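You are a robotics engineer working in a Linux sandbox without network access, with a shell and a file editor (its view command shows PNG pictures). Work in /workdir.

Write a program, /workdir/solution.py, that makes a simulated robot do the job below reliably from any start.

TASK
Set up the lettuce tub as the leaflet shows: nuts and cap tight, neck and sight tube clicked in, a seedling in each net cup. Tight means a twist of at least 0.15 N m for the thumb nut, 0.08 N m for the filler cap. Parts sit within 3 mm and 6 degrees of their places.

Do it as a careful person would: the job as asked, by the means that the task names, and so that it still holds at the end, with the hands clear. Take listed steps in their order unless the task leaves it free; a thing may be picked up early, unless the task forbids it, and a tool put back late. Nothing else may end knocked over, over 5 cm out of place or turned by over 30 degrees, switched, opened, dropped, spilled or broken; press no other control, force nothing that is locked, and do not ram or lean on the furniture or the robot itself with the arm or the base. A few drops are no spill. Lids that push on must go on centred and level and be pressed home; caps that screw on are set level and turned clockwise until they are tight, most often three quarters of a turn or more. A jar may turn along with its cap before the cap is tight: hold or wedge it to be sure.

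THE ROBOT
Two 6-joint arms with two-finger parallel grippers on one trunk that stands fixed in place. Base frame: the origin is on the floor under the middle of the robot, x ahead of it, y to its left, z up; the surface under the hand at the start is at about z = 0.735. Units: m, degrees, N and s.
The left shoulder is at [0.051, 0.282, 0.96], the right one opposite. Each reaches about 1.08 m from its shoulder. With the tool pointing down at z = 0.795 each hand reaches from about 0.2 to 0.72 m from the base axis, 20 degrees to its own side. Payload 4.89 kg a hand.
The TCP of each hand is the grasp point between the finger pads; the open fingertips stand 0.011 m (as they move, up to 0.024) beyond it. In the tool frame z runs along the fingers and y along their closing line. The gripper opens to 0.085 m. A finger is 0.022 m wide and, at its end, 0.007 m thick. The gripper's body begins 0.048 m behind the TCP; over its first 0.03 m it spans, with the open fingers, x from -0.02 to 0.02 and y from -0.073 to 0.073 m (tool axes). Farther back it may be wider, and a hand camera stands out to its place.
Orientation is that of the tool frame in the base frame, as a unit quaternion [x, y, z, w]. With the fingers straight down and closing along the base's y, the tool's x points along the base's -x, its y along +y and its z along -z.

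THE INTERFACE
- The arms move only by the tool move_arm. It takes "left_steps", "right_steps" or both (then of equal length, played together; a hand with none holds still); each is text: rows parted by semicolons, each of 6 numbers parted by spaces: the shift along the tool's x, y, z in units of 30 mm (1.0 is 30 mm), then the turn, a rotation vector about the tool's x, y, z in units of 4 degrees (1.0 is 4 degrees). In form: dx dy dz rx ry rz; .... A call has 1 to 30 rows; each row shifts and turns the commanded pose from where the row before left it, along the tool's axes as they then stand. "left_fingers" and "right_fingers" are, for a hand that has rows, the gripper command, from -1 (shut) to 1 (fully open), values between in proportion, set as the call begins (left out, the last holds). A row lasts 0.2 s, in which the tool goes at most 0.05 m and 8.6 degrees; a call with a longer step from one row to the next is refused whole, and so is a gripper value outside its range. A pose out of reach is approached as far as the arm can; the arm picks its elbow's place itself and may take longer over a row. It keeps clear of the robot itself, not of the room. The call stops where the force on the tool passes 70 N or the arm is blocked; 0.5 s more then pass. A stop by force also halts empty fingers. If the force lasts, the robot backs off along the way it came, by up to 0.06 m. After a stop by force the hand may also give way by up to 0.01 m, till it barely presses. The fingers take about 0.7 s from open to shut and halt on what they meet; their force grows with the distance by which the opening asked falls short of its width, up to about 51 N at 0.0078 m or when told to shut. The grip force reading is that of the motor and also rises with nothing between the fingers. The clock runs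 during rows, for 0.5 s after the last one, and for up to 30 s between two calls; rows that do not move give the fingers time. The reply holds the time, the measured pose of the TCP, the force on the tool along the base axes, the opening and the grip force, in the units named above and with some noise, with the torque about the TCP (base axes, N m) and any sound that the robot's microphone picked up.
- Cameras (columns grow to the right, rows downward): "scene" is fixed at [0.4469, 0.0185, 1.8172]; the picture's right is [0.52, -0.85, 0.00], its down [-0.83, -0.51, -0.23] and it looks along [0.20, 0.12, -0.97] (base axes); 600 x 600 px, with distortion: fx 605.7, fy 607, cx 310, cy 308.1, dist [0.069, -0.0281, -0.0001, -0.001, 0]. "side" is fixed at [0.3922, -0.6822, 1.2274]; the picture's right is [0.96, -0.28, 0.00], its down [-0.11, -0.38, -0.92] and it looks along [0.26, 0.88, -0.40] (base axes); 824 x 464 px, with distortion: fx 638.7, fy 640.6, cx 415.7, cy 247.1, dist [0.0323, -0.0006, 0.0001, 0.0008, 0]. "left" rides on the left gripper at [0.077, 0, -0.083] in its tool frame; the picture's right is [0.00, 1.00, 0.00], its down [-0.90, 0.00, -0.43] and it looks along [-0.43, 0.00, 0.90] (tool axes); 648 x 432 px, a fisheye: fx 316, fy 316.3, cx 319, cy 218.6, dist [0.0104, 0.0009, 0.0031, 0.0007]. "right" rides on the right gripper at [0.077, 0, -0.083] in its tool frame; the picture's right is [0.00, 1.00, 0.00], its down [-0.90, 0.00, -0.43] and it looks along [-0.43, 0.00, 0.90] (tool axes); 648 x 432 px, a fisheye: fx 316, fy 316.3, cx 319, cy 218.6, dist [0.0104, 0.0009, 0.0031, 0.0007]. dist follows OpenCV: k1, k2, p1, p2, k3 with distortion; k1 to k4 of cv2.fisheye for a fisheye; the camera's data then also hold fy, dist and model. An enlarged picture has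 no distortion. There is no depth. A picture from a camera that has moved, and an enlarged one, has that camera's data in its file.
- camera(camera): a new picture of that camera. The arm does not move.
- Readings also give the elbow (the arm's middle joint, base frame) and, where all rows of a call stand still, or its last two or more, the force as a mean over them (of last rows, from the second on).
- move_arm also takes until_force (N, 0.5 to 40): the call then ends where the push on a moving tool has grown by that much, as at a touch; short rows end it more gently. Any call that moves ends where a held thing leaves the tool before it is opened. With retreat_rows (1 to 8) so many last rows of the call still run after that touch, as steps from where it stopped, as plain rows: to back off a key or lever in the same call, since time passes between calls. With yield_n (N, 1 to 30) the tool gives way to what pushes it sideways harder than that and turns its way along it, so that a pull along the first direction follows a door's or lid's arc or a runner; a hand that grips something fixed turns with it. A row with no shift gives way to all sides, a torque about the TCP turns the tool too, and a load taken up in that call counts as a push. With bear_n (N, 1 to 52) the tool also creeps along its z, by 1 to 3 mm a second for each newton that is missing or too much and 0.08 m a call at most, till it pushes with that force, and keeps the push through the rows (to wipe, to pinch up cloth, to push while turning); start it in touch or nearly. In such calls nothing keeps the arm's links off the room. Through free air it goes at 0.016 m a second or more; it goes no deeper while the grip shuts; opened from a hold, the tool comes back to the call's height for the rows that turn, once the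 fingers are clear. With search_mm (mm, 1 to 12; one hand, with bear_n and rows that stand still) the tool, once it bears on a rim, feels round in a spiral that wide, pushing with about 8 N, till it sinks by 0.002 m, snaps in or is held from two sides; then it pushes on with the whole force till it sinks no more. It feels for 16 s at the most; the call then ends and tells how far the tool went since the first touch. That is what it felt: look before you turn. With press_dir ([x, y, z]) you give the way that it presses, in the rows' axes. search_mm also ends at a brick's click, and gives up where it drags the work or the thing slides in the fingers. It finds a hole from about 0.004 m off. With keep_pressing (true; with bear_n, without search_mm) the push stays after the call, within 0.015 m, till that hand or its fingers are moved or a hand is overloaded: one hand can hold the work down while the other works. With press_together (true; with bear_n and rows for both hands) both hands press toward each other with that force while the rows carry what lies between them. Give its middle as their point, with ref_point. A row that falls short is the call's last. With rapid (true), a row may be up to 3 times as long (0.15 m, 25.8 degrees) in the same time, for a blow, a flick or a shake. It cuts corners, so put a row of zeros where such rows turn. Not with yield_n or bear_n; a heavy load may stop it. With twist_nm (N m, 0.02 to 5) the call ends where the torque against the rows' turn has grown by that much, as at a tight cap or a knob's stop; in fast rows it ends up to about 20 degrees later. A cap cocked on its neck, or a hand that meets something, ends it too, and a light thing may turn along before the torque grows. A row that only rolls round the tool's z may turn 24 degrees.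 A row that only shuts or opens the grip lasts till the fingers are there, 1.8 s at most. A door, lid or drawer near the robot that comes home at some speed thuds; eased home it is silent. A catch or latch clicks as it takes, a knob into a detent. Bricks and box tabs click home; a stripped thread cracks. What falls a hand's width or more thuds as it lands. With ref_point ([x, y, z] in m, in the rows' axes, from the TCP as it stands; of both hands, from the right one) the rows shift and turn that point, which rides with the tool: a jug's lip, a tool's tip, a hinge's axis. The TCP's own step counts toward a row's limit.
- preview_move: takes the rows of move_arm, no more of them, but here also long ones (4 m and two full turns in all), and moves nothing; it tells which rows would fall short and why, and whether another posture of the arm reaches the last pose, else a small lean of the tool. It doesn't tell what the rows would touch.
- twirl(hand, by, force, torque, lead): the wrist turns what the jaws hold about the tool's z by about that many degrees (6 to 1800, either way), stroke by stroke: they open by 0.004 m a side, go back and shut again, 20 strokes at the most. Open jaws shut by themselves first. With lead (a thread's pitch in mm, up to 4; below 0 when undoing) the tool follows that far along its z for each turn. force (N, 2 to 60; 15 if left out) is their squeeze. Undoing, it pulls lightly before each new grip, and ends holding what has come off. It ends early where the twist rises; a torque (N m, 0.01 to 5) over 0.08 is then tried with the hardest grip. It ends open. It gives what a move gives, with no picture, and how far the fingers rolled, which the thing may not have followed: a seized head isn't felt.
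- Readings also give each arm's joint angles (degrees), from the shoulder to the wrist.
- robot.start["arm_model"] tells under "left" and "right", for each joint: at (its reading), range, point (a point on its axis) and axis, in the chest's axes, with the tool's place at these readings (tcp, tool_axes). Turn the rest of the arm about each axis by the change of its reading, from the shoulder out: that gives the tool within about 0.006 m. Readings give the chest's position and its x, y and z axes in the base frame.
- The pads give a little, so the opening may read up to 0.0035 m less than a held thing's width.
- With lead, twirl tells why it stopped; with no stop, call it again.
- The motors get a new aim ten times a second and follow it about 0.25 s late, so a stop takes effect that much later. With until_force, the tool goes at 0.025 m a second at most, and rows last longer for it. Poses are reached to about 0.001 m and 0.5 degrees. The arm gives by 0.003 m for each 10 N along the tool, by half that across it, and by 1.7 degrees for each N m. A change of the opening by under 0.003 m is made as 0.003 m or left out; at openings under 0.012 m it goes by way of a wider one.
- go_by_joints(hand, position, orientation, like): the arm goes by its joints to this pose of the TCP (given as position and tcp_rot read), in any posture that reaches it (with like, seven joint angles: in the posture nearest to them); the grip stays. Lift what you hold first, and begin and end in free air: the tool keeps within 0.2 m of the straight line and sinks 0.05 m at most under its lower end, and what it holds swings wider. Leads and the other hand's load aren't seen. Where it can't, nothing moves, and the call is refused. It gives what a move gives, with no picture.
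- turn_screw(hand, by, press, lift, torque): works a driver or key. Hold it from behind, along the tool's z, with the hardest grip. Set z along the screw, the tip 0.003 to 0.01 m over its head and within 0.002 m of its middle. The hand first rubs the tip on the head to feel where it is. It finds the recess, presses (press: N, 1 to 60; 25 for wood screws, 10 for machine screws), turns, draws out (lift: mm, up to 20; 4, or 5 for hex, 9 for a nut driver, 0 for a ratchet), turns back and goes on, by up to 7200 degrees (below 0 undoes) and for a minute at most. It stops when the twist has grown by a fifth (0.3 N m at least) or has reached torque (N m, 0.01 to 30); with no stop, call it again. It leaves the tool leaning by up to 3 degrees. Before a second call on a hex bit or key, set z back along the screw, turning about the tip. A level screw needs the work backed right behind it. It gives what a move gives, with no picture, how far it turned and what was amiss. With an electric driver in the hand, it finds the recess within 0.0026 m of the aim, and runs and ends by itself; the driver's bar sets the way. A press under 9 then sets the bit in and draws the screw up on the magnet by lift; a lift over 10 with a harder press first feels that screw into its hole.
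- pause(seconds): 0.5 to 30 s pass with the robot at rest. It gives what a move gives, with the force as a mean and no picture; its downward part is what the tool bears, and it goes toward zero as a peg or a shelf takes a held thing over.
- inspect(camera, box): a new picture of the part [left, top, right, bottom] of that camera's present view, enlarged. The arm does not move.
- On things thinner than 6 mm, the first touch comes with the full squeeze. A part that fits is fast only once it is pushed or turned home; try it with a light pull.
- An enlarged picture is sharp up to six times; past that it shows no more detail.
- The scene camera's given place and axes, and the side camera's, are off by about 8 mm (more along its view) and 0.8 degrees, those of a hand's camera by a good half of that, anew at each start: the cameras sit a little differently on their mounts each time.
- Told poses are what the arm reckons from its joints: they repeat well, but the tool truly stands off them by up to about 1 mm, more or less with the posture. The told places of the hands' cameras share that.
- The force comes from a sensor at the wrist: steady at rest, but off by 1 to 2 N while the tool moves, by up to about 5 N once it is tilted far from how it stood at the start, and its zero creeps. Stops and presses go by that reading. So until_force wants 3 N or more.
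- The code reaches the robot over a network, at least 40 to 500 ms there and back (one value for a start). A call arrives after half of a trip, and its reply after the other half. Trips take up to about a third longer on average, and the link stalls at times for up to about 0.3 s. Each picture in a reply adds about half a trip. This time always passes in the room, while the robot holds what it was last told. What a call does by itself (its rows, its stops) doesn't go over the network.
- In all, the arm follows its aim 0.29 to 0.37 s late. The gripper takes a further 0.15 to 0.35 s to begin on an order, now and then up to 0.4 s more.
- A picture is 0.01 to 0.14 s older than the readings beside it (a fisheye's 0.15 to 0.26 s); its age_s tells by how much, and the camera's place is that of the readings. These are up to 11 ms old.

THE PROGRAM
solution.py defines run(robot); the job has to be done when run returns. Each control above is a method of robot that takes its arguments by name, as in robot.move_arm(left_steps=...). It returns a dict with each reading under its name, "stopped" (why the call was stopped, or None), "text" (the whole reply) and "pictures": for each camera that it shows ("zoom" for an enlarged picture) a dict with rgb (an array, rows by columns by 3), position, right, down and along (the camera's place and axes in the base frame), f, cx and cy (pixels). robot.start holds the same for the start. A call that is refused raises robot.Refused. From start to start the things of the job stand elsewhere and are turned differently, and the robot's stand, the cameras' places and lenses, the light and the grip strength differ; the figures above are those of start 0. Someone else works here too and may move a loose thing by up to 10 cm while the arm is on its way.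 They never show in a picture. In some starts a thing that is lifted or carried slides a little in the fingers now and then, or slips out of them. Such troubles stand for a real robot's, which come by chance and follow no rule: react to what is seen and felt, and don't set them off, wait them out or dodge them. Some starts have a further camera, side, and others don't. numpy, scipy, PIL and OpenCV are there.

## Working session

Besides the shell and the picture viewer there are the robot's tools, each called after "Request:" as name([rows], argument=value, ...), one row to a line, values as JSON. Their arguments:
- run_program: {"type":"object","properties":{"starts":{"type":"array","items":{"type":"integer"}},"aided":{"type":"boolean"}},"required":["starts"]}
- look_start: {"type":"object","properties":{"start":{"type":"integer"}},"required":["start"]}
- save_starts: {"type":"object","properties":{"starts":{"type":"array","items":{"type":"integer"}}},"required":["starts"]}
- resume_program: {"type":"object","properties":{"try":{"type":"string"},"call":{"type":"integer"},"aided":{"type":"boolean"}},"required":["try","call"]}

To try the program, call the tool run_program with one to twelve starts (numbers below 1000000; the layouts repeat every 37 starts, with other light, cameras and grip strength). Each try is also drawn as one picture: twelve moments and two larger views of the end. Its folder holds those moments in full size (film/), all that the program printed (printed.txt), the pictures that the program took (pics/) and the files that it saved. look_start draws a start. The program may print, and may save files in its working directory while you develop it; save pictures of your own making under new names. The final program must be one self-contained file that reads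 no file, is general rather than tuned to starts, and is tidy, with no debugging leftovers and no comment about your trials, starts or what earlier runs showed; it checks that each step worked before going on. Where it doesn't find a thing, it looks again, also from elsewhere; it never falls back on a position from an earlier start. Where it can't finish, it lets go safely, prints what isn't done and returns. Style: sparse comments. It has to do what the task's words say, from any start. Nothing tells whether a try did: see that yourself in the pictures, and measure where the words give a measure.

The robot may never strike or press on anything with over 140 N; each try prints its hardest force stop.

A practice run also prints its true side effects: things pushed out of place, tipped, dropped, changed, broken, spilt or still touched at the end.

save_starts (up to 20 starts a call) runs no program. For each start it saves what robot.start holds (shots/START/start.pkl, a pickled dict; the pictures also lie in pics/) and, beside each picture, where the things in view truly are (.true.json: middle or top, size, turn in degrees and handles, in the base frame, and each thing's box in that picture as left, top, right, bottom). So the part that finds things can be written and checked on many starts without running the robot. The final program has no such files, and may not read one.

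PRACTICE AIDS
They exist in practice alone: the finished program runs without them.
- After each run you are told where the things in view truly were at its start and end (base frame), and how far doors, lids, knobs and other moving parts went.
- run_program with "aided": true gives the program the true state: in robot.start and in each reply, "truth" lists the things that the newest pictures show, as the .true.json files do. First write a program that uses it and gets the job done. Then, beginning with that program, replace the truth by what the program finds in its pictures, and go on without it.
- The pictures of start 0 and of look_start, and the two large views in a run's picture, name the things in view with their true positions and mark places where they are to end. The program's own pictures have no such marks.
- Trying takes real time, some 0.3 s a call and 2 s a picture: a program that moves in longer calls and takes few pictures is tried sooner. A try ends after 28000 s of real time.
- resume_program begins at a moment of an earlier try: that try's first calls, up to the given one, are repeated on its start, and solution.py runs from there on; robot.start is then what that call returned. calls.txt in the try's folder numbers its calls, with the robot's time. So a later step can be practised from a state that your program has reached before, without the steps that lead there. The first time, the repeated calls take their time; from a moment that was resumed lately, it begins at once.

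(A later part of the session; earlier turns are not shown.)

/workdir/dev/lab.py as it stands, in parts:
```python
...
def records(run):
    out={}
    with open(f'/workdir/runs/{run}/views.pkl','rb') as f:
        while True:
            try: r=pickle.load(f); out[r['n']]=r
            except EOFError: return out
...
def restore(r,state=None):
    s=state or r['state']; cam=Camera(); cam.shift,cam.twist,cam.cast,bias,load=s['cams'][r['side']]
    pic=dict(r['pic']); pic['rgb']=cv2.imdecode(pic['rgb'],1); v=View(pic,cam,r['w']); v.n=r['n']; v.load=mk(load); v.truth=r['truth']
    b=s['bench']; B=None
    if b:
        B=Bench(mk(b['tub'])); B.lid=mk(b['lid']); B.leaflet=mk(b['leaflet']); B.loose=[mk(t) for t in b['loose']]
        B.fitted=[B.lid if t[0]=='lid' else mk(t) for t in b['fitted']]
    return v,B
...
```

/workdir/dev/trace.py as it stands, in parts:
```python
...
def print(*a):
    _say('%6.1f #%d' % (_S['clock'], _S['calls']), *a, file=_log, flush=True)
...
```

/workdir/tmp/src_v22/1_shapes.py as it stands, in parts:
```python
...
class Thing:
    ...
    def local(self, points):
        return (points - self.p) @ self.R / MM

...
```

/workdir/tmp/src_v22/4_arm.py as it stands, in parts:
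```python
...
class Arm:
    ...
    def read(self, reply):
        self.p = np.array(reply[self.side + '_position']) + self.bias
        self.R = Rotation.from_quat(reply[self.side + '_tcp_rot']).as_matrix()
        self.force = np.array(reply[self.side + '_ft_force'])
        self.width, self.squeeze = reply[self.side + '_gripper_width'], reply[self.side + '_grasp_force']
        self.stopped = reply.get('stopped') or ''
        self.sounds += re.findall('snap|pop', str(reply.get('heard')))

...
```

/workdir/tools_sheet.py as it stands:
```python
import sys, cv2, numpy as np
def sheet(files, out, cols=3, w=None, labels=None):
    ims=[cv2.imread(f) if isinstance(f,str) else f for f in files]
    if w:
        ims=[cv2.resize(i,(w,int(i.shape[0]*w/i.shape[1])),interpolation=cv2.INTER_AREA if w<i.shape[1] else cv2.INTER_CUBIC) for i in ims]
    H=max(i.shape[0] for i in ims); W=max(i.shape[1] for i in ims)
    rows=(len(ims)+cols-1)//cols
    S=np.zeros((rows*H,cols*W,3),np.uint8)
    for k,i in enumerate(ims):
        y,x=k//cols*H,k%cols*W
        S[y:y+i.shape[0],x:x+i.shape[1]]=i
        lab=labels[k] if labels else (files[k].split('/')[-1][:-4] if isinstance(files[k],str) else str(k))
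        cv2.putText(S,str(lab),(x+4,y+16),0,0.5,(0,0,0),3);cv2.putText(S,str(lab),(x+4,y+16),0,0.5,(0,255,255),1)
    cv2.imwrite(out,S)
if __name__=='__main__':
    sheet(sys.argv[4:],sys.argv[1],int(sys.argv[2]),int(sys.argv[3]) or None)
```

```bash
cd /workdir; for s in 49 51 53 38 40 42; do echo "=== $s"; grep -v '^        ' runs/023_start$s/log.txt | grep -e Trying -e 'end:' -e Stopped -e Error -e DROPPED -e FAILED | cut -c1-150; done
```

```text
=== 49
 242.3 #116 DROPPED thumb nut 10 20 [-138.9 -209.1   52.3]
 244.2 #117 Trying again: the hand did not arrive (dropped: the held thing left the tool).
 460.4 #206 DROPPED sight tube 24 28 [-205.4 -240.1    6.2]
 462.2 #207 Trying again: the hand did not arrive (dropped: the held thing left the tool).
 624.0 #278 DROPPED filler neck 3 21 [-203.1 -241.6   18. ]
 625.8 #279 Trying again: the hand did not arrive (dropped: the held thing left the tool).
 784.7 #348 DROPPED filler cap 18 24 [  30.9 -125.6   53.1]
 786.4 #349 Trying again: the hand did not arrive (dropped: the held thing left the tool).
1008.3 #456 Trying again: the grip missed the net cup.
1052.2 #478 DROPPED net cup 9 22 [-121.6 -124.7   57.1]
1054.0 #479 Trying again: the hand did not arrive (dropped: the held thing left the tool).
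1283.1 #587 DROPPED seedling 10 18 [98.5 67.1 75.3]
1284.7 #588 Trying again: the hand did not arrive (dropped: the held thing left the tool).
1538.3 #715 DROPPED seedling 14 23 [  6.8  64.4 135.3]
1539.9 #716 Trying again: the hand did not arrive (dropped: the held thing left the tool).
1563.8 #731 Trying again: no grip fits the seedling where it lies.
1581.3 #742 Trying again: no grip fits the seedling where it lies.
1600.6 #753 Trying again: no grip fits the seedling where it lies.
1618.4 #764 Trying again: no grip fits the seedling where it lies.
1719.5 #815 Trying again: no grip fits the seedling where it lies.
1830.8 #872 Trying again: no grip fits the seedling where it lies.
1942.5 #930 Trying again: no grip fits the seedling where it lies.
1942.5 #930 FAILED seedling the seedling could not be fitted
2031.0 #974 Trying again: no grip fits the seedling where it lies.
2150.3 #1037 Trying again: no grip fits the seedling where it lies.
2259.6 #1094 Trying again: no grip fits the seedling where it lies.
2370.0 #1151 Trying again: no grip fits the seedling where it lies.
2471.1 #1202 Trying again: no grip fits the seedling where it lies.
2580.3 #1259 Trying again: no grip fits the seedling where it lies.
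2681.0 #1310 Trying again: no grip fits the seedling where it lies.
2780.3 #1361 Trying again: no grip fits the seedling where it lies.
2780.3 #1361 FAILED seedling the seedling could not be fitted
2790.0 #1368 end: real 3484 s, cpu 141 s
=== 51
 158.2 #79 DROPPED lid 9 21 [ 30.1 205.7  54.7]
 160.0 #80 Trying again: the hand did not arrive (dropped: the held thing left the tool).
 297.6 #146 DROPPED thumb nut 15 19 [  -0.2 -126.3   41.3]
 299.2 #147 Trying again: the hand did not arrive (dropped: the held thing left the tool).
 388.9 #195 Trying again: the hand did not arrive (stopped in row 1 (right hand): the held thing left the tool; the commanded pose is now the measured
 571.7 #281 DROPPED filler neck 12 21 [ 105.8 -222.4   46.4]
 573.3 #282 Trying again: the hand did not arrive (dropped: the held thing left the tool).
 767.3 #370 DROPPED filler cap 10 23 [-89.7 103.8  53. ]
 768.9 #371 Trying again: the hand did not arrive (dropped: the held thing left the tool).
 981.4 #461 DROPPED net cup 16 20 [43.7 29.1 77.9]
 983.0 #462 Trying again: the hand did not arrive (dropped: the held thing left the tool).
1236.0 #585 DROPPED seedling 6 16 [171.7 -32.5  74.6]
1237.8 #586 Trying again: the hand did not arrive (dropped: the held thing left the tool).
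1408.0 #669 Trying again: no grip fits the seedling where it lies.
1548.9 #735 Trying again: no grip fits the seedling where it lies.
2115.4 #965 Trying again: the seedling would not come to hand.
2387.3 #1089 Trying again: no grip fits the seedling where it lies.
2461.2 #1130 Trying again: no grip fits the seedling where it lies.
2535.8 #1171 Trying again: no grip fits the seedling where it lies.
2599.9 #1206 Trying again: no grip fits the seedling where it lies.
2678.5 #1248 Trying again: no grip fits the seedling where it lies.
2747.9 #1284 Trying again: no grip fits the seedling where it lies.
2747.9 #1284 FAILED seedling the seedling could not be fitted
2811.0 #1318 Trying again: no grip fits the seedling where it lies.
2875.3 #1353 Trying again: no grip fits the seedling where it lies.
3093.5 #1459 Trying again: no grip fits the seedling where it lies.
3164.1 #1496 Trying again: no grip fits the seedling where it lies.
3228.5 #1531 Trying again: no grip fits the seedling where it lies.
3445.8 #1636 Trying again: the seedling did not come up (stopped in row 1 (left hand): the held thing left the tool; the commanded pose is now the mea
3476.4 #1655 Trying again: no grip fits the seedling where it lies.
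3652.1 #1736 Trying again: no grip fits the seedling where it lies.
3652.1 #1736 FAILED seedling the seedling could not be fitted
3680.8 #1751 Stopped: the neck or the sight tube has popped out. Not fitted: seedling, seedling.
3684.9 #1752 end: real 4692 s, cpu 324 s
=== 53
  82.4 #50 DROPPED float 14 19 [ -52.7 -100.3   64.1]
  83.8 #51 Trying again: the hand did not arrive (dropped: the held thing left the tool).
 121.7 #74 DROPPED lid 5 22 [ 44.9 292.   55.2]
 123.2 #75 Trying again: the hand did not arrive (dropped: the held thing left the tool).
 188.2 #111 DROPPED thumb nut 18 24 [-11.9  94.5  53.9]
 189.7 #112 Trying again: the hand did not arrive (dropped: the held thing left the tool).
 335.4 #186 DROPPED sight tube 12 27 [ -63.4 -244.4   21.8]
 337.5 #187 Trying again: the hand did not arrive (dropped: the held thing left the tool).
 437.3 #241 DROPPED filler neck 12 20 [ 102.4 -191.    48.1]
 439.2 #242 Trying again: the hand did not arrive (dropped: the held thing left the tool).
 625.9 #335 DROPPED filler cap 12 21 [ -27.  -214.3   54.5]
 627.3 #336 Trying again: the hand did not arrive (dropped: the held thing left the tool).
 854.5 #454 DROPPED net cup 14 25 [  28.8 -110.2   78.3]
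 855.8 #455 Trying again: the hand did not arrive (dropped: the held thing left the tool).
1110.4 #598 DROPPED seedling 10 16 [71.7 43.2 74.8]
1111.7 #599 Trying again: the hand did not arrive (dropped: the held thing left the tool).
1303.5 #714 DROPPED seedling 9 17 [-139.2  -46.5   84.9]
1304.8 #715 Trying again: the hand did not arrive (dropped: the held thing left the tool).
1338.4 #737 Trying again: the fingers met something at the seedling.
1361.8 #754 Trying again: the fingers met something at the seedling.
1509.2 #851 end: real 2145 s, cpu 105 s
=== 38
 237.2 #122 DROPPED thumb nut 10 20 [-126.8   11.    52.4]
 239.4 #123 Trying again: the hand did not arrive (dropped: the held thing left the tool).
 582.3 #268 DROPPED filler neck 11 19 [  66.3 -204.9   46.6]
 584.1 #269 Trying again: the hand did not arrive (dropped: the held thing left the tool).
 738.1 #341 DROPPED filler cap 6 20 [-167.4 -273.7   53. ]
 739.6 #342 Trying again: the hand did not arrive (dropped: the held thing left the tool).
 765.7 #356 Trying again: the grip missed the filler cap.
1032.7 #485 DROPPED net cup 17 23 [-46.3  24.9  77.5]
1034.3 #486 Trying again: the hand did not arrive (dropped: the held thing left the tool).
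1169.0 #556 DROPPED seedling 4 16 [170.2 105.7  74.2]
1170.4 #557 Trying again: the hand did not arrive (dropped: the held thing left the tool).
1301.9 #629 DROPPED seedling 12 22 [-29.  141.9  95.3]
1303.4 #630 Trying again: the hand did not arrive (dropped: the held thing left the tool).
1363.1 #664 Trying again: no grip fits the seedling where it lies.
1463.4 #715 Trying again: no grip fits the seedling where it lies.
1568.5 #774 Trying again: no grip fits the seedling where it lies.
1682.4 #839 Trying again: no grip fits the seedling where it lies.
1770.3 #890 Trying again: no grip fits the seedling where it lies.
1857.5 #941 Trying again: no grip fits the seedling where it lies.
1944.7 #992 Trying again: no grip fits the seedling where it lies.
2032.4 #1043 Trying again: no grip fits the seedling where it lies.
2120.4 #1094 Trying again: no grip fits the seedling where it lies.
2120.4 #1094 FAILED seedling the seedling could not be fitted
2129.6 #1102 end: real 2865 s, cpu 105 s
=== 40
  81.0 #49 DROPPED float 11 20 [-108.7 -140.2   74.2]
  82.4 #50 Trying again: the hand did not arrive (dropped: the held thing left the tool).
 161.2 #98 DROPPED lid 12 21 [ 16.  116.6  54.2]
 162.7 #99 Trying again: the hand did not arrive (dropped: the held thing left the tool).
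 236.4 #142 DROPPED thumb nut 3 23 [ -99.8 -220.9   21.9]
 237.9 #143 Trying again: the hand did not arrive (dropped: the held thing left the tool).
 367.5 #211 DROPPED sight tube 20 32 [-129.2  -93.5   62.5]
 368.8 #212 Trying again: the hand did not arrive (dropped: the held thing left the tool).
 480.6 #269 DROPPED filler neck 6 29 [ 214.  -364.4   22.7]
 482.1 #270 Trying again: the hand did not arrive (dropped: the held thing left the tool).
 577.3 #322 DROPPED filler cap 4 21 [-205.3  -60.2   33.8]
 578.6 #323 Trying again: the hand did not arrive (dropped: the held thing left the tool).
 828.2 #460 DROPPED net cup 16 25 [-3.5 -6.1 76.6]
 829.5 #461 Trying again: the hand did not arrive (dropped: the held thing left the tool).
1025.3 #582 Trying again: no net cup is in sight.
1129.9 #648 Trying again: no net cup is in sight.
1224.7 #707 Trying again: no net cup is in sight.
1309.8 #760 Trying again: no net cup is in sight.
1394.4 #814 Trying again: no net cup is in sight.
1488.1 #874 Trying again: no net cup is in sight.
1571.0 #927 Trying again: no net cup is in sight.
1663.3 #986 Trying again: no net cup is in sight.
1663.3 #986 FAILED net cup the net cup could not be fitted
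1724.5 #1021 DROPPED seedling 13 21 [ 85.2 -14.1  75. ]
1726.0 #1022 Trying again: the hand did not arrive (dropped: the held thing left the tool).
1783.8 #1062 Trying again: the seedling did not go in.
1830.8 #1089 Trying again: the hand did not arrive (stopped in row 17 (left hand): the held thing left the tool; the commanded pose is now the measure
1864.6 #1113 Trying again: the seedling sits badly in the fingers.
1904.9 #1139 Trying again: the seedling sits badly in the fingers.
1933.2 #1156 Trying again: the seedling is no longer where it was.
1986.4 #1192 Trying again: the seedling sits badly in the fingers.
2101.0 #1263 Trying again: no grip fits the seedling where it lies.
2140.7 #1288 Trying again: no grip fits the seedling where it lies.
2172.2 #1307 Trying again: the seedling is no longer where it was.
2203.3 #1330 Trying again: the seedling is no longer where it was.
2228.6 #1345 Trying again: the seedling is no longer where it was.
2252.9 #1360 Trying again: the seedling is no longer where it was.
2289.6 #1384 Trying again: the fingers met something at the seedling.
2327.2 #1406 Trying again: the seedling is no longer where it was.
2327.2 #1406 FAILED seedling the seedling could not be fitted
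2344.6 #1418 Trying again: the fingers met something at the seedling.
2393.4 #1451 Trying again: the seedling is no longer where it was.
2413.9 #1466 Trying again: the seedling is no longer where it was.
2567.2 #1550 Trying again: the seedling is no longer where it was.
2583.1 #1563 Trying again: no grip fits the seedling where it lies.
2607.2 #1576 Trying again: the seedling is no longer where it was.
2632.3 #1591 Trying again: the seedling is no longer where it was.
2656.7 #1606 Trying again: the seedling is no longer where it was.
2672.9 #1619 Trying again: no grip fits the seedling where it lies.
2697.1 #1632 Trying again: the seedling is no longer where it was.
2722.2 #1647 Trying again: the seedling is no longer where it was.
2722.2 #1647 FAILED seedling the seedling could not be fitted
2755.3 #1663 DROPPED seedling 10 29 [102.7 -31.4  89.8]
2756.6 #1664 Trying again: the hand did not arrive (dropped: the held thing left the tool).
2855.4 #1729 Trying again: the seedling is no longer where it was.
2877.1 #1746 Trying again: no grip fits the seedling where it lies.
3041.5 #1845 end: real 4469 s, cpu 313 s
=== 42
 157.8 #77 DROPPED lid 7 22 [ 40.  265.7  54.8]
 159.5 #78 Trying again: the hand did not arrive (dropped: the held thing left the tool).
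 239.4 #115 DROPPED thumb nut 6 24 [-111.8 -264.2   42.1]
 241.2 #116 Trying again: the hand did not arrive (dropped: the held thing left the tool).
 448.6 #208 DROPPED sight tube 13 21 [-109.9  -15.4   97.5]
 450.5 #209 Trying again: the hand did not arrive (dropped: the held thing left the tool).
 585.9 #267 DROPPED filler neck 4 19 [ 122.9 -368.7   47.4]
 587.7 #268 Trying again: the hand did not arrive (dropped: the held thing left the tool).
 701.1 #320 DROPPED filler cap 9 24 [-179.3   99.1   73.1]
 702.8 #321 Trying again: the hand did not arrive (dropped: the held thing left the tool).
 882.7 #404 Trying again: the grip missed the net cup.
1062.9 #489 DROPPED net cup 4 25 [-189.5 -345.9   61.8]
1064.6 #490 Trying again: the hand did not arrive (dropped: the held thing left the tool).
1167.0 #539 DROPPED seedling 7 17 [149.4 -14.9  75.1]
1168.9 #540 Trying again: the hand did not arrive (dropped: the held thing left the tool).
1414.3 #657 DROPPED seedling 12 23 [ 61.9 100.6 134. ]
1415.9 #658 Trying again: the hand did not arrive (dropped: the held thing left the tool).
1440.8 #673 Trying again: no grip fits the seedling where it lies.
1470.8 #690 Trying again: no grip fits the seedling where it lies.
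1490.7 #701 Trying again: no grip fits the seedling where it lies.
1520.8 #718 Trying again: no grip fits the seedling where it lies.
1570.7 #738 Trying again: the seedling is no longer where it was.
1605.4 #756 Trying again: no grip fits the seedling where it lies.
1709.8 #809 Trying again: no grip fits the seedling where it lies.
1709.8 #809 FAILED seedling the seedling could not be fitted
1718.3 #813 Trying again: no grip fits the seedling where it lies.
1971.2 #928 end: real 3045 s, cpu 117 s
```

```bash
cd /workdir && sed -n 1,200p runs/023_start53/log.txt | grep -n -e '#4[0-9] ' -e '#5[0-9] ' -e '#6[0-9] ' | cut -c1-220; cat dev/show.py; cat dev/t_slips.py; cat dev/t_why.py
```

```text
49:        #40 move r 7 {'fingers': 1.0} [ -60.9 -256.   128.5] F [-0. -0.  0.] w85.2 g0.0 
50:        #41 view 19 bias [0.42 0.9  0.55] [ 0.04  0.   -0.09]
51:        #42 move r 9 {'fingers': 1.0} [ -60.9 -255.5  128.5] F [-0. -0. -1.] w85.2 g0.0 
52:        #43 view 20 bias [0.44 1.07 0.42] [ 0.02  0.09 -0.05]
53:  65.7 #43 examine float@[ -61.4 -255.8  -70.1] t0 s0.98 -> float@[ -63.8 -257.3  -70.1] t0 s0.98 [19, 20]
54:  65.7 #43 plan float@[ -63.8 -257.3  -70.1] t0 s0.98 0 -> right lean 0 width 5 open 18 lack 0.0 cost 1.3 float@[ -52.  -100.   -66.5] t0 s0.00 0.5s
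55:        #44 move r 6 {'fingers': -0.58} [ -64.  -257.3   71.4] F [ 0. -0. -1.] w18.4 g0.1 
56:        #45 view 21 bias [0.92 0.95 0.16] [-0.05  0.08 -0.07]
57:  70.0 #45 confirm float@[ -63.2 -257.1  -70.1] t0 s1.00 [ 0.6   0.13 -0.  ] shows 1.00
59:        #46 move r 16 {'until_force': 5} [ -63.  -257.3   16. ] F [ 0. -0.  0.] w18.4 g0.1 
61:        #47 move r 1 {'fingers': -1.0} [ -63.  -257.3   16. ] F [ 0.  0. -0.] w4.8 g38.7 
62:        #48 move r 4  [ -63.5 -257.6   40.9] F [-1.  0. -1.] w4.8 g39.6 
63:        #49 move r 14  [ -52.6 -100.2  101.7] F [-0.  1. -0.] w4.8 g39.1 
64:        #50 move r 3 {'fingers': -0.6} [ -52.6 -100.3  101.6] F [-0.  1.  0.] w16.8 g0.2 
65:  82.4 #50 DROPPED float 14 19 [ -52.7 -100.3   64.1]
66:        #51 move r 1 {'fingers': -1.0} [ -52.6 -100.3  101.6] F [-0.  0.  0.] w0.0 g33.4 
67:  83.8 #51 Trying again: the hand did not arrive (dropped: the held thing left the tool).
68:        #52 move r 9  [ -52.7 -100.4  151.3] F [-0.  0. -0.] w0.0 g33.6 
69:        #53 move r 1 {'fingers': -0.58} [ -52.7 -100.4  151.3] F [-0.  0. -1.] w18.0 g0.2 
70:        #54 move r 4  [ -52.7 -100.3  211. ] F [-0.  0. -1.] w18.0 g0.0 
71:        #55 move r 3 {'fingers': 1.0} [ -53.1 -100.5  203.5] F [-0.  0. -0.] w85.2 g0.0 
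72:        #56 view 22 bias [0.53 0.93 0.16] [-0.02  0.11 -0.08]
73:        #57 view 23 bias [0.54 0.93 0.16] [-0.02  0.11 -0.07]
74:  91.2 #57 inplace float@[-50.7 -95.7 -66.5] t0 s0.80 [1.34 4.31 0.  ] True view 23
75:        #58 move r 13 {'fingers': 1.0} [-287.7 -681.6  264.4] F [-1. -0. -1.] w85.2 g0.1 
76:        #59 move l 8 {'fingers': 1.0} [ 46.  282.1 187.3] F [ 0. -0.  0.] w85.2 g0.1 
77:        #60 view 24 bias [-0.61  0.67  0.04] [ 0.05  0.08 -0.15]
78:        #61 move l 9 {'fingers': 1.0} [ 46.  280.1 187.1] F [ 0. -0.  0.] w85.2 g0.0 
79:        #62 view 25 bias [-1.19  0.7  -0.23] [-0.08  0.1  -0.12]
80: 100.3 #62 align lid 0.76 lid@[ 45.1 280.3 -52. ] t0 s1.00
81: 100.3 #62 examine lid@[ 45.8 280.1 -53.7] t0 s0.78 -> lid@[ 45.1 280.3 -52. ] t0 s1.00 [24, 25]
82: 100.3 #62 plan lid@[ 45.1 280.3 -52. ] t0 s1.00 0 -> left lean 0 width 12 open 32 lack 0.0 cost 1.3 lid@[ 0. -0.  6.] t0 s0.00 0.0s
83:        #63 move l 7 {'fingers': -0.25} [ 44.7 280.1  29.7] F [-0. -0.  0.] w32.4 g0.1 
84:        #64 view 26 bias [-0.66  0.86 -0.22] [-0.05  0.09 -0.14]
85: 103.0 #64 align lid 1.11 lid@[ 44.7 280.3 -53.9] t0 s1.00
86: 103.0 #64 confirm lid@[ 44.7 280.3 -53.9] t0 s0.77 [-0.5   0.02 -1.87] shows 0.75
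88:        #65 move l 17 {'until_force': 5} [ 44.3 280.2 -26.5] F [ 0. -0.  0.] w32.4 g0.2 
89:        #66 move l 3  [ 44.3 280.2 -26.4] F [ 0. -1.  0.] w32.4 g0.0 
90:        #67 move l 3  [ 45.4 280.3 -26.4] F [ 0. -0. -0.] w32.4 g0.1 
91:        #68 move l 3  [ 44.3 280.  -26.7] F [ 0. -0. -1.] w32.4 g0.1 
93:        #69 move l 1 {'fingers': -1.0} [ 44.2 280.  -26.7] F [ 0. -0. -0.] w12.0 g41.6 
# show.py RUN n[:crop_mm] ... : crops round the view's centre, no overlay
exec(open('dev/lab.py').read())
def crop(v,c,half,size=320,gamma=0.7):
    uv=v.project(np.array(c)); r=half*MM*v.f/norm(c-v.eye); k=size/2/r; o=uv-r
    M=np.array([[k,0,-k*o[0]],[0,k,-k*o[1]]]); im=cv2.warpAffine(v.rgb[...,::-1],M,(size,size),flags=cv2.INTER_CUBIC)
    return (255*(im/255)**gamma).astype(np.uint8),M
def over(im,M,v,t,col=(255,0,255)):
    X,T,N,C=t.shape.edges(t.p,t.R,v.eye)
    for p in v.project(X):
        if np.abs(p).max()<1e4: cv2.circle(im,tuple(np.round((M@[*p,1])*16).astype(int)),10,col,-1,cv2.LINE_AA,4)
    return im
def tile(ims,cols,out='tmp/s.png'):
    ims=ims+[0*ims[0]]*(-len(ims)%cols)
    cv2.imwrite(out,np.vstack([np.hstack(ims[i:i+cols]) for i in range(0,len(ims),cols)]))
def label(im,s): cv2.putText(im,s,(3,13),0,0.42,(0,0,255),1,cv2.LINE_AA); return im
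if __name__=='__main__' and len(sys.argv)>1 and sys.argv[0].endswith('show.py'):
    ims=[]; half=30
    for a in sys.argv[1:]:
        if '_start' in a: run=a; R=records(a); continue
        if a.startswith('h'): half=float(a[1:]); continue
        r=R[int(a)]; v,B=restore(r); c=r['centre']
        if v.load: c=v.load.carried_by(v.tool_p,v.tool_R).middle
        im,M=crop(v,c,half,256); ims.append(label(im,run[9:]+':'+a))
    tile(ims,5)
import re,sys,glob
for f in sorted(sum([glob.glob(f'runs/{p}*/log.txt') for p in sys.argv[1:]],[])):
    name='';k=0;t0=0;out=[]
    for l in open(f):
        m=re.search(r'^ *([\d.]+) #\d+ confirm (\w+)@\[(.*?)\]',l)
        if m: name=m[2];k+=1;at=m[3]
        m=re.search(r'#(\d+) move ([lr]) (\d+) (\{.*?\})? *\[(.*?)\] F.* w([\d.]+) .*stopped in row (\d+).*left the tool(.*)',l)
        if m and 'fingers' not in (m[4] or ''): out.append('#%s grip%d %s row %s/%s from(%s) at(%s) w%s%s%s'%(m[1],k,name,m[7],m[3],','.join('%.0f'%float(x) for x in at.split()[:2]),','.join('%.0f'%float(x) for x in m[5].split()),m[6],' thud'*('thud' in m[8]),' '+m[4] if m[4] else ''))
    if out: print(f[5:-8].replace('_start','/'),' | '.join(out[:5]))
# why no grip: run n -> best grips by room, ignoring loose things
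exec(open('dev/show.py').read().split("if __name__")[0])
ims=[]
for run,n in zip(sys.argv[1::2],map(int,sys.argv[2::2])):
    R=records(run); r=R[n]; V=[restore(R[n-1],r['state'])[0]]; v,B=restore(r); V.append(v)
    H=Hands.__new__(Hands); H.bench,H.views=B,V
    shape=min(B.loose,key=lambda x:norm(x.middle-r['centre'])).shape; t=H.pick_out(shape,r['centre']); print(run,B.tub.local(B.leaflet.p),[(x.shape.name[-4:],B.tub.local(x.middle).round().tolist()) for x in B.loose if norm(x.middle-t.middle)<0.13])
    for w in V:
        im,M=crop(w,t.middle,110,400,1.0); over(im,M,w,t); over(im,M,w,B.leaflet,(0,0,255)); ims.append(im)
    B.loose=[t]; spins=turn(np.arange(0,360,15)[:,None]*UP); rows=[]
    for arm in ARMS.values():
        for g in grips(shape):
            p,Rg=g.poses(t.p,t.R@spins); sp=np.minimum(*[arm.spare(p+k*UP,Rg[...,2]) for k in (0,0.07)]); ok=(sp>0.012)&(angle(Rg[...,2],-UP)<65)&(np.abs(arm.roll(p,Rg))<168)
            for j in np.flatnonzero(ok):
                c,rad=arm.body(p[j],Rg[j],g.opening); gaps=B.clearance(c,t)-rad; k=gaps.argmin()
                rows.append((gaps[k],arm.side,g.lean,round(g.width/MM),round(g.lack/MM,1),j*15,round(angle(Rg[j][:,2],-UP)),round(sp[j],3),B.tub.local(c[k]).round().tolist(),rad[k]))
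    for x in sorted(rows,key=lambda x:-x[0])[:6]: print('   ',*x)
tile(ims,4)
```

View /workdir/runs/023_start49/film.png

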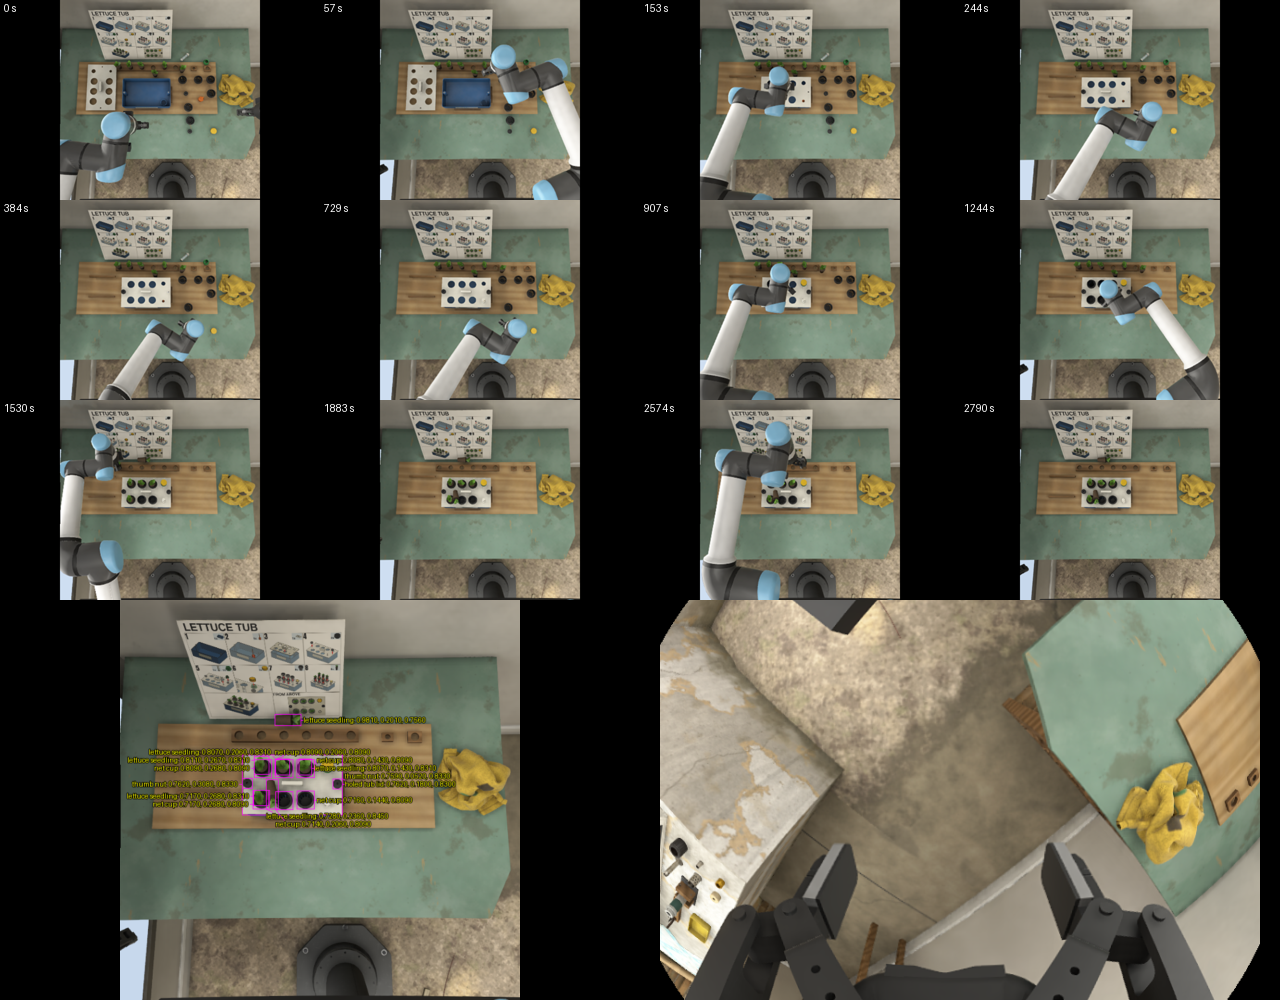

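```bash
cd /workdir && python3 dev/t_slips.py 01 02 | cut -c1-420; cat dev/lab.py
```

```text
014/1 #479 grip20 seedling row 4/4 from(168,106) at(168,107,17) w30.0
015/2 #146 grip3 seedling row 2/3 from(169,37) at(168,38,-8) w27.9 | #268 grip5 seedling row 2/3 from(172,-102) at(172,-102,-7) w29.6
019/11 #142 grip5 tube row 3/4 from(194,-241) at(160,-239,-23) w0.0
019/5 #557 grip27 cap row 4/4 from(-195,124) at(-221,120,-20) w25.5 | #721 grip36 cap row 9/24 from(-202,131) at(-273,33,16) w25.8
019/6 #494 grip24 seedling row 4/4 from(171,-174) at(168,-168,21) w32.8 | #515 grip25 seedling row 4/4 from(169,-174) at(164,-175,19) w31.6
020/9 #363 grip16 cup row 7/27 from(84,-385) at(79,-380,117) w45.2
022/15 #51 grip1 float row 5/21 from(-278,-274) at(-278,-274,112) w0.0 | #210 grip8 tube row 5/29 from(218,-451) at(241,-406,58) w0.0
022/17 #128 grip4 nut row 15/17 from(-134,-232) at(5,-127,80) w0.0 thud
023/40 #1089 grip27 seedling row 17/18 from(168,107) at(46,24,98) w32.5 | #1507 grip43 seedling row 9/14 from(97,-116) at(-204,-65,-38) w31.3 {'until_force': 3}
023/51 #195 grip7 seedling row 1/26 from(173,-172) at(172,-174,35) w31.3 | #1636 grip47 seedling row 1/4 from(164,164) at(200,147,-23) w31.3
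import sys, glob, pickle, json, time
sys.path.insert(0,'.')
exec(''.join(open(f).read() for f in sorted(glob.glob('/workdir/src/*.py'))))
from tools_sheet import sheet
np.set_printoptions(precision=2,suppress=True,linewidth=170)
def truth(st):
    T=[]
    for c in ('scene','left','right'):
        for t in json.load(open(f'shots/{st}/pics/000_{c}.true.json'))['things']:
            if not any(t['centre']==u['centre'] for u in T): T.append(t)
    return T
def draw(view,things,size=480,crop=None,spots=False):
    im=np.clip(view.rgb[...,::-1],0,255).astype(np.uint8).copy()
    im[view.blind]=im[view.blind]*0.7+np.array([60,0,0])
    k=size/im.shape[0]; o=np.zeros(2)
    if crop is not None:
        uv=view.project(crop.shape.edges(crop.p,crop.R,view.eye)[0]); lo,hi=uv.min(0),uv.max(0); r=(hi-lo).max()*0.7; k=size/2/r; o=(lo+hi)/2-r
    M=np.array([[k,0,-k*o[0]],[0,k,-k*o[1]]]); im=cv2.warpAffine(im,M,(size,size),flags=cv2.INTER_CUBIC if k>1 else cv2.INTER_LINEAR)
    for t in things:
        X,T,N,C=t.shape.edges(t.p,t.R,view.eye)
        for p,n in zip(view.project(X),norm(N)):
            if np.abs(p).max()<1e4: cv2.circle(im,tuple(np.round((M@[*p,1])*16).astype(int)),12,(255,0,255) if n>0 else (255,255,0),-1,cv2.LINE_AA,4)
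        if crop is None:
            p=M@[*view.project(t.middle),1]
            if np.abs(p).max()<1e4: cv2.putText(im,'%s %.2f'%(t.shape.name.split()[-1][:4],t.score),tuple(p.astype(int)),0,0.4,(0,0,255),1,cv2.LINE_AA)
    return im
def draw_match(view,t,reach,size=640,crop=None,gain=1):
    im=draw(view,[],size,crop); k=size/view.rgb.shape[0]; o=np.zeros(2)
    if crop is not None:
        uv=view.project(crop.shape.edges(crop.p,crop.R,view.eye)[0]); lo,hi=uv.min(0),uv.max(0); r=(hi-lo).max()*0.7; k=size/2/r; o=(lo+hi)/2-r
    X,n,w,_=match(t,view,reach); g=dot(n,X-view.eye)
    a=(view.project(X)-o)*k; b=(view.project(X-gain*g[:,None]*n)-o)*k
    for p,q,ww in zip(a,b,w):
        P,Q=[tuple(np.round(z*16).astype(int)) for z in(p,q)]; col=(0,255,255) if ww>.5 else (0,128,255) if ww>.2 else (0,0,255)
        cv2.circle(im,P,12,(255,0,255),-1,cv2.LINE_AA,4)
        if ww>0: cv2.line(im,P,Q,col,1,cv2.LINE_AA,4)
    return im
PAL=np.array([(60,60,60),(0,0,0),(30,70,130),(60,230,120),(0,130,0),(0,255,255),(0,128,255),(255,255,255),(255,60,0)])
def evmap(v):
    e=v.evidence[:9]/255*~v.blind; e[DARK]*=0.6; k=e.argmax(0); m=e.max(0)[...,None]
    return (PAL[k]*m+np.array([200,150,200])*(1-m)).astype(np.uint8)
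def load11(st):
    cal=pickle.load(open('tmp/cal.pkl','rb')); casts=pickle.load(open('tmp/casts.pkl','rb')); cams={}
    for side in ('left','right'):
        cam=cams[side]=Camera(); cam.shift,cam.twist,c,R=cal[st,side]; cam.cast=casts[st,side]
    L=pickle.load(open(f'runs/011_start{st}/log.pkl','rb'))
    return (lambda i: View(L[i]['pic'],cams[L[i]['side']],L[i]['w'])), Thing(TUB,*cal[st,'left'][2:])
SHAPES={s.name:s for s in (TUB,LID,LEAFLET,FLOAT,NUT,TUBE,NECK,CAP,CUP,SEEDLING)}
def records(run):
    out={}
    with open(f'/workdir/runs/{run}/views.pkl','rb') as f:
        while True:
            try: r=pickle.load(f); out[r['n']]=r
            except EOFError: return out
def mk(t):
    if not t: return None
    x=Thing(SHAPES[t[0]],t[1],t[2]); x.score,x.grain=t[3:5]; return x
def restore(r,state=None):
    s=state or r['state']; cam=Camera(); cam.shift,cam.twist,cam.cast,bias,load=s['cams'][r['side']]
    pic=dict(r['pic']); pic['rgb']=cv2.imdecode(pic['rgb'],1); v=View(pic,cam,r['w']); v.n=r['n']; v.load=mk(load); v.truth=r['truth']
    b=s['bench']; B=None
    if b:
        B=Bench(mk(b['tub'])); B.lid=mk(b['lid']); B.leaflet=mk(b['leaflet']); B.loose=[mk(t) for t in b['loose']]
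        B.fitted=[B.lid if t[0]=='lid' else mk(t) for t in b['fitted']]
    return v,B
class Rb: start={s+k:v for s in('left','right') for k,v in {'_position':[0,0,0],'_tcp_rot':[0,1,0,0],'_ft_force':[0,0,0],'_gripper_width':0.085,'_grasp_force':0}.items()}
ARMS={s:Arm(Rb,s,[]) for s in('left','right')}
```

```bash
cd /workdir && python3 dev/show.py 023_start53 h70 22 23 && grep -n 'examine seedling' runs/023_start49/log.txt | tail -22 | cut -c1-170 | head -12;  grep -n 'examine seedling' runs/023_start42/log.txt | sed -n 3,16p | cut -c1-170; grep -n 'examine seedling' runs/023_start38/log.txt | sed -n 6,12p | cut -c1-170
```

```text
1031:1563.8 #731 examine seedling@[221.8  61.3 -64.3] t88 s0.88 -> seedling@[221.6  63.2 -63.7] t87 s0.89 [170, 171]
1051:1581.3 #742 examine seedling@[ 7.8 62.7 28.5] t99 s0.67 -> seedling@[ 2.5 62.8 17.3] t71 s0.56 [176, 177]
1071:1600.6 #753 examine seedling@[221.7  63.6 -62.6] t85 s0.84 -> seedling@[221.7  63.6 -62.6] t85 s0.84 [182, 183]
1091:1618.4 #764 examine seedling@[ 6.  63.6 13.4] t77 s0.64 -> seedling@[ 4.1 63.  17.3] t72 s0.60 [188, 189]
1151:1719.5 #815 examine seedling@[ 6.1 69.1  6.5] t66 s0.62 -> seedling@[ 3.7 63.1 17.3] t71 s0.59 [212, 213]
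1203:1806.2 #858 examine seedling@[  89.1 -103.4  -51.4] t94 s0.48 -> None [232, 233]
1218:1830.8 #872 examine seedling@[221.8  63.7 -62.9] t83 s0.85 -> seedling@[221.8  63.7 -62.9] t83 s0.85 [239, 240]
1271:1918.0 #916 examine seedling@[  90.1 -104.8  -51. ] t94 s0.51 -> None [259, 260]
1286:1942.5 #930 examine seedling@[ 6.1 68.2  7.7] t68 s0.65 -> seedling@[ 4.1 63.  17.3] t70 s0.57 [266, 267]
1337:2031.0 #974 examine seedling@[221.8  63.5 -62.6] t83 s0.85 -> seedling@[221.8  63.5 -62.6] t83 s0.85 [286, 287]
1381:2096.5 #1009 examine seedling@[-31.1  47.2  17.7] t79 s0.23 -> None [303, 304]
1402:2135.7 #1029 examine seedling@[34.5 87.5 26.8] t89 s0.24 -> None [312, 313]
826:1253.2 #583 examine seedling@[ 170.2 -104.6  -70. ] t0 s0.84 -> seedling@[ 170.7 -104.4  -70. ] t0 s0.79 [139, 140]
855:1292.9 #602 examine seedling@[  24.1 -208.5  -70. ] t0 s0.82 -> seedling@[  25.6 -208.   -70. ] t0 s0.84 [144, 145]
888:1343.8 #625 examine seedling@[165.9 108.1 -70. ] t0 s0.70 -> seedling@[169.6 105.7 -70. ] t0 s0.75 [149, 150]
921:1392.1 #648 examine seedling@[168.3 174.3 -70. ] t0 s0.78 -> seedling@[169.3 176.1 -70. ] t0 s0.84 [154, 155]
957:1440.8 #673 examine seedling@[126.6 -27.7 -53.6] t90 s0.72 -> seedling@[137.2 -33.  -58.3] t78 s0.63 [162, 163]
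981:1460.4 #684 examine seedling@[136.2 -78.9 -53.4] t91 s0.62 -> None [168, 169]
988:1470.8 #690 examine seedling@[176.7 -33.3 -57.6] t84 s0.56 -> seedling@[143.5 -59.5 -58. ] t84 s0.63 [171, 172]
1010:1490.7 #701 examine seedling@[107.3 -29.3 -57.9] t84 s0.78 -> seedling@[105.5 -26.8 -58.1] t76 s0.57 [177, 178]
1032:1510.3 #712 examine seedling@[180.4 -23.3 -55.4] t88 s0.66 -> None [183, 184]
1039:1520.8 #718 examine seedling@[ 98.  -22.1 -60.5] t80 s0.71 -> seedling@[140.3 -33.8 -49.6] t94 s0.70 [186, 187]
1067:1552.2 #735 examine seedling@[131.4   9.2 -39.9] t109 s0.70 -> seedling@[172.3 -23.2 -38.4] t104 s0.77 [195, 196]
1095:1605.4 #756 examine seedling@[ 96.1 -35.2 -46.3] t100 s0.56 -> seedling@[117.3 -26.8 -57.2] t85 s0.64 [204, 205]
1141:1672.2 #791 examine seedling@[ 98.1 -65.8 -59.1] t82 s0.60 -> None [221, 222]
1154:1699.2 #803 examine seedling@[138.9 -11.2 -51.8] t85 s0.45 -> None [226, 227]
908:1325.1 #645 examine seedling@[116.3 -35.1 -70. ] t0 s0.56 -> seedling@[116.5 -35.4 -70. ] t0 s0.68 [155, 156]
937:1363.1 #664 examine seedling@[224.2 122.7 -69.3] t82 s0.83 -> seedling@[225.7 121.3 -67.4] t77 s0.76 [160, 161]
957:1379.7 #675 examine seedling@[-213.4  102.3  -76.1] t70 s0.61 -> seedling@[-210.9  102.6  -66.7] t85 s0.75 [166, 167]
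980:1419.7 #693 examine seedling@[-205.  -60.  -79.] t0 s1.00 -> seedling@[-201.8  -56.   -79. ] t0 s0.82 [169, 170]
1012:1463.4 #715 examine seedling@[225.7 121.3 -67.4] t77 s0.76 -> seedling@[224.4 121.4 -66.5] t85 s0.83 [174, 175]
1062:1538.8 #758 examine seedling@[ 97.  -99.9 -60.1] t81 s0.64 -> None [194, 195]
1079:1568.5 #774 examine seedling@[224.4 121.4 -66.5] t85 s0.83 -> seedling@[224.5 121.4 -66.4] t85 s0.81 [201, 202]
```

View /workdir/tmp/s.png

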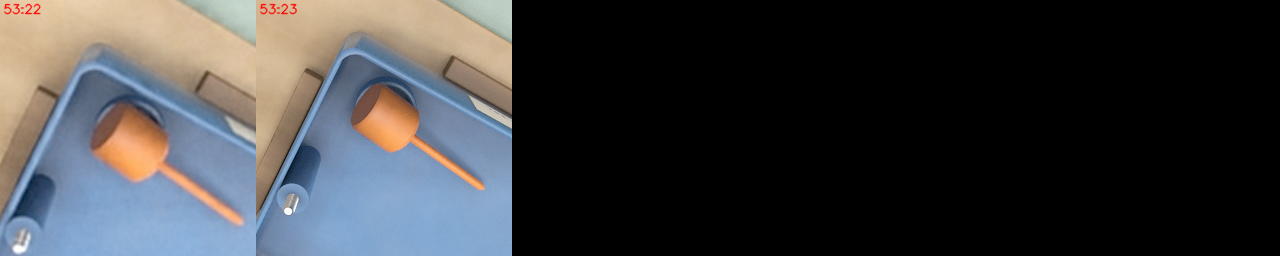

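```bash
cd /workdir && python3 - <<'E'
exec(open('dev/lab.py').read())
R=records('023_start53')
for n in (21,22,23,24,25,26,27,28,29,30,31):
    r=R[n]; v,B=restore(r)
    for t in r['truth'] or []:
        if 'float' in t['name']: print(n,B.tub.local(np.array(t['centre'])),{k:t[k] for k in t if k not in('centre','name')})
E
```

```text
21 [ -63.13 -258.59  -21.65] {'size': [0.03, 0.03, 0.097], 'yaw': -81.0, 'tilt': 0, 'foot_top_z': [0.744, 0.841]}
22 [-45.24 -68.57 -47.6 ] {'size': [0.03, 0.03, 0.097], 'yaw': -1.0, 'tilt': 103, 'foot_top_z': [0.735, 0.797]}
23 [-45.24 -68.57 -47.6 ] {'size': [0.03, 0.03, 0.097], 'yaw': -1.0, 'tilt': 103, 'foot_top_z': [0.735, 0.797]}
24 [-45.24 -68.57 -47.6 ] {'size': [0.03, 0.03, 0.097], 'yaw': -1.0, 'tilt': 103, 'foot_top_z': [0.735, 0.797]}
25 [-45.24 -68.57 -47.6 ] {'size': [0.03, 0.03, 0.097], 'yaw': -1.0, 'tilt': 103, 'foot_top_z': [0.735, 0.797]}
26 [-45.24 -68.57 -47.6 ] {'size': [0.03, 0.03, 0.097], 'yaw': -1.0, 'tilt': 103, 'foot_top_z': [0.735, 0.797]}
27 [-45.24 -68.57 -47.6 ] {'size': [0.03, 0.03, 0.097], 'yaw': -1.0, 'tilt': 103, 'foot_top_z': [0.734, 0.797]}
28 [-45.24 -68.57 -47.6 ] {'size': [0.03, 0.03, 0.097], 'yaw': -1.0, 'tilt': 103, 'foot_top_z': [0.734, 0.797]}
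29 [-45.24 -68.57 -47.6 ] {'size': [0.03, 0.03, 0.097], 'yaw': -1.0, 'tilt': 103, 'foot_top_z': [0.734, 0.797]}
30 [-45.24 -68.57 -47.6 ] {'size': [0.03, 0.03, 0.097], 'yaw': -1.0, 'tilt': 103, 'foot_top_z': [0.734, 0.797]}
31 [-45.24 -68.57 -47.6 ] {'size': [0.03, 0.03, 0.097], 'yaw': -1.0, 'tilt': 103, 'foot_top_z': [0.734, 0.797]}
```

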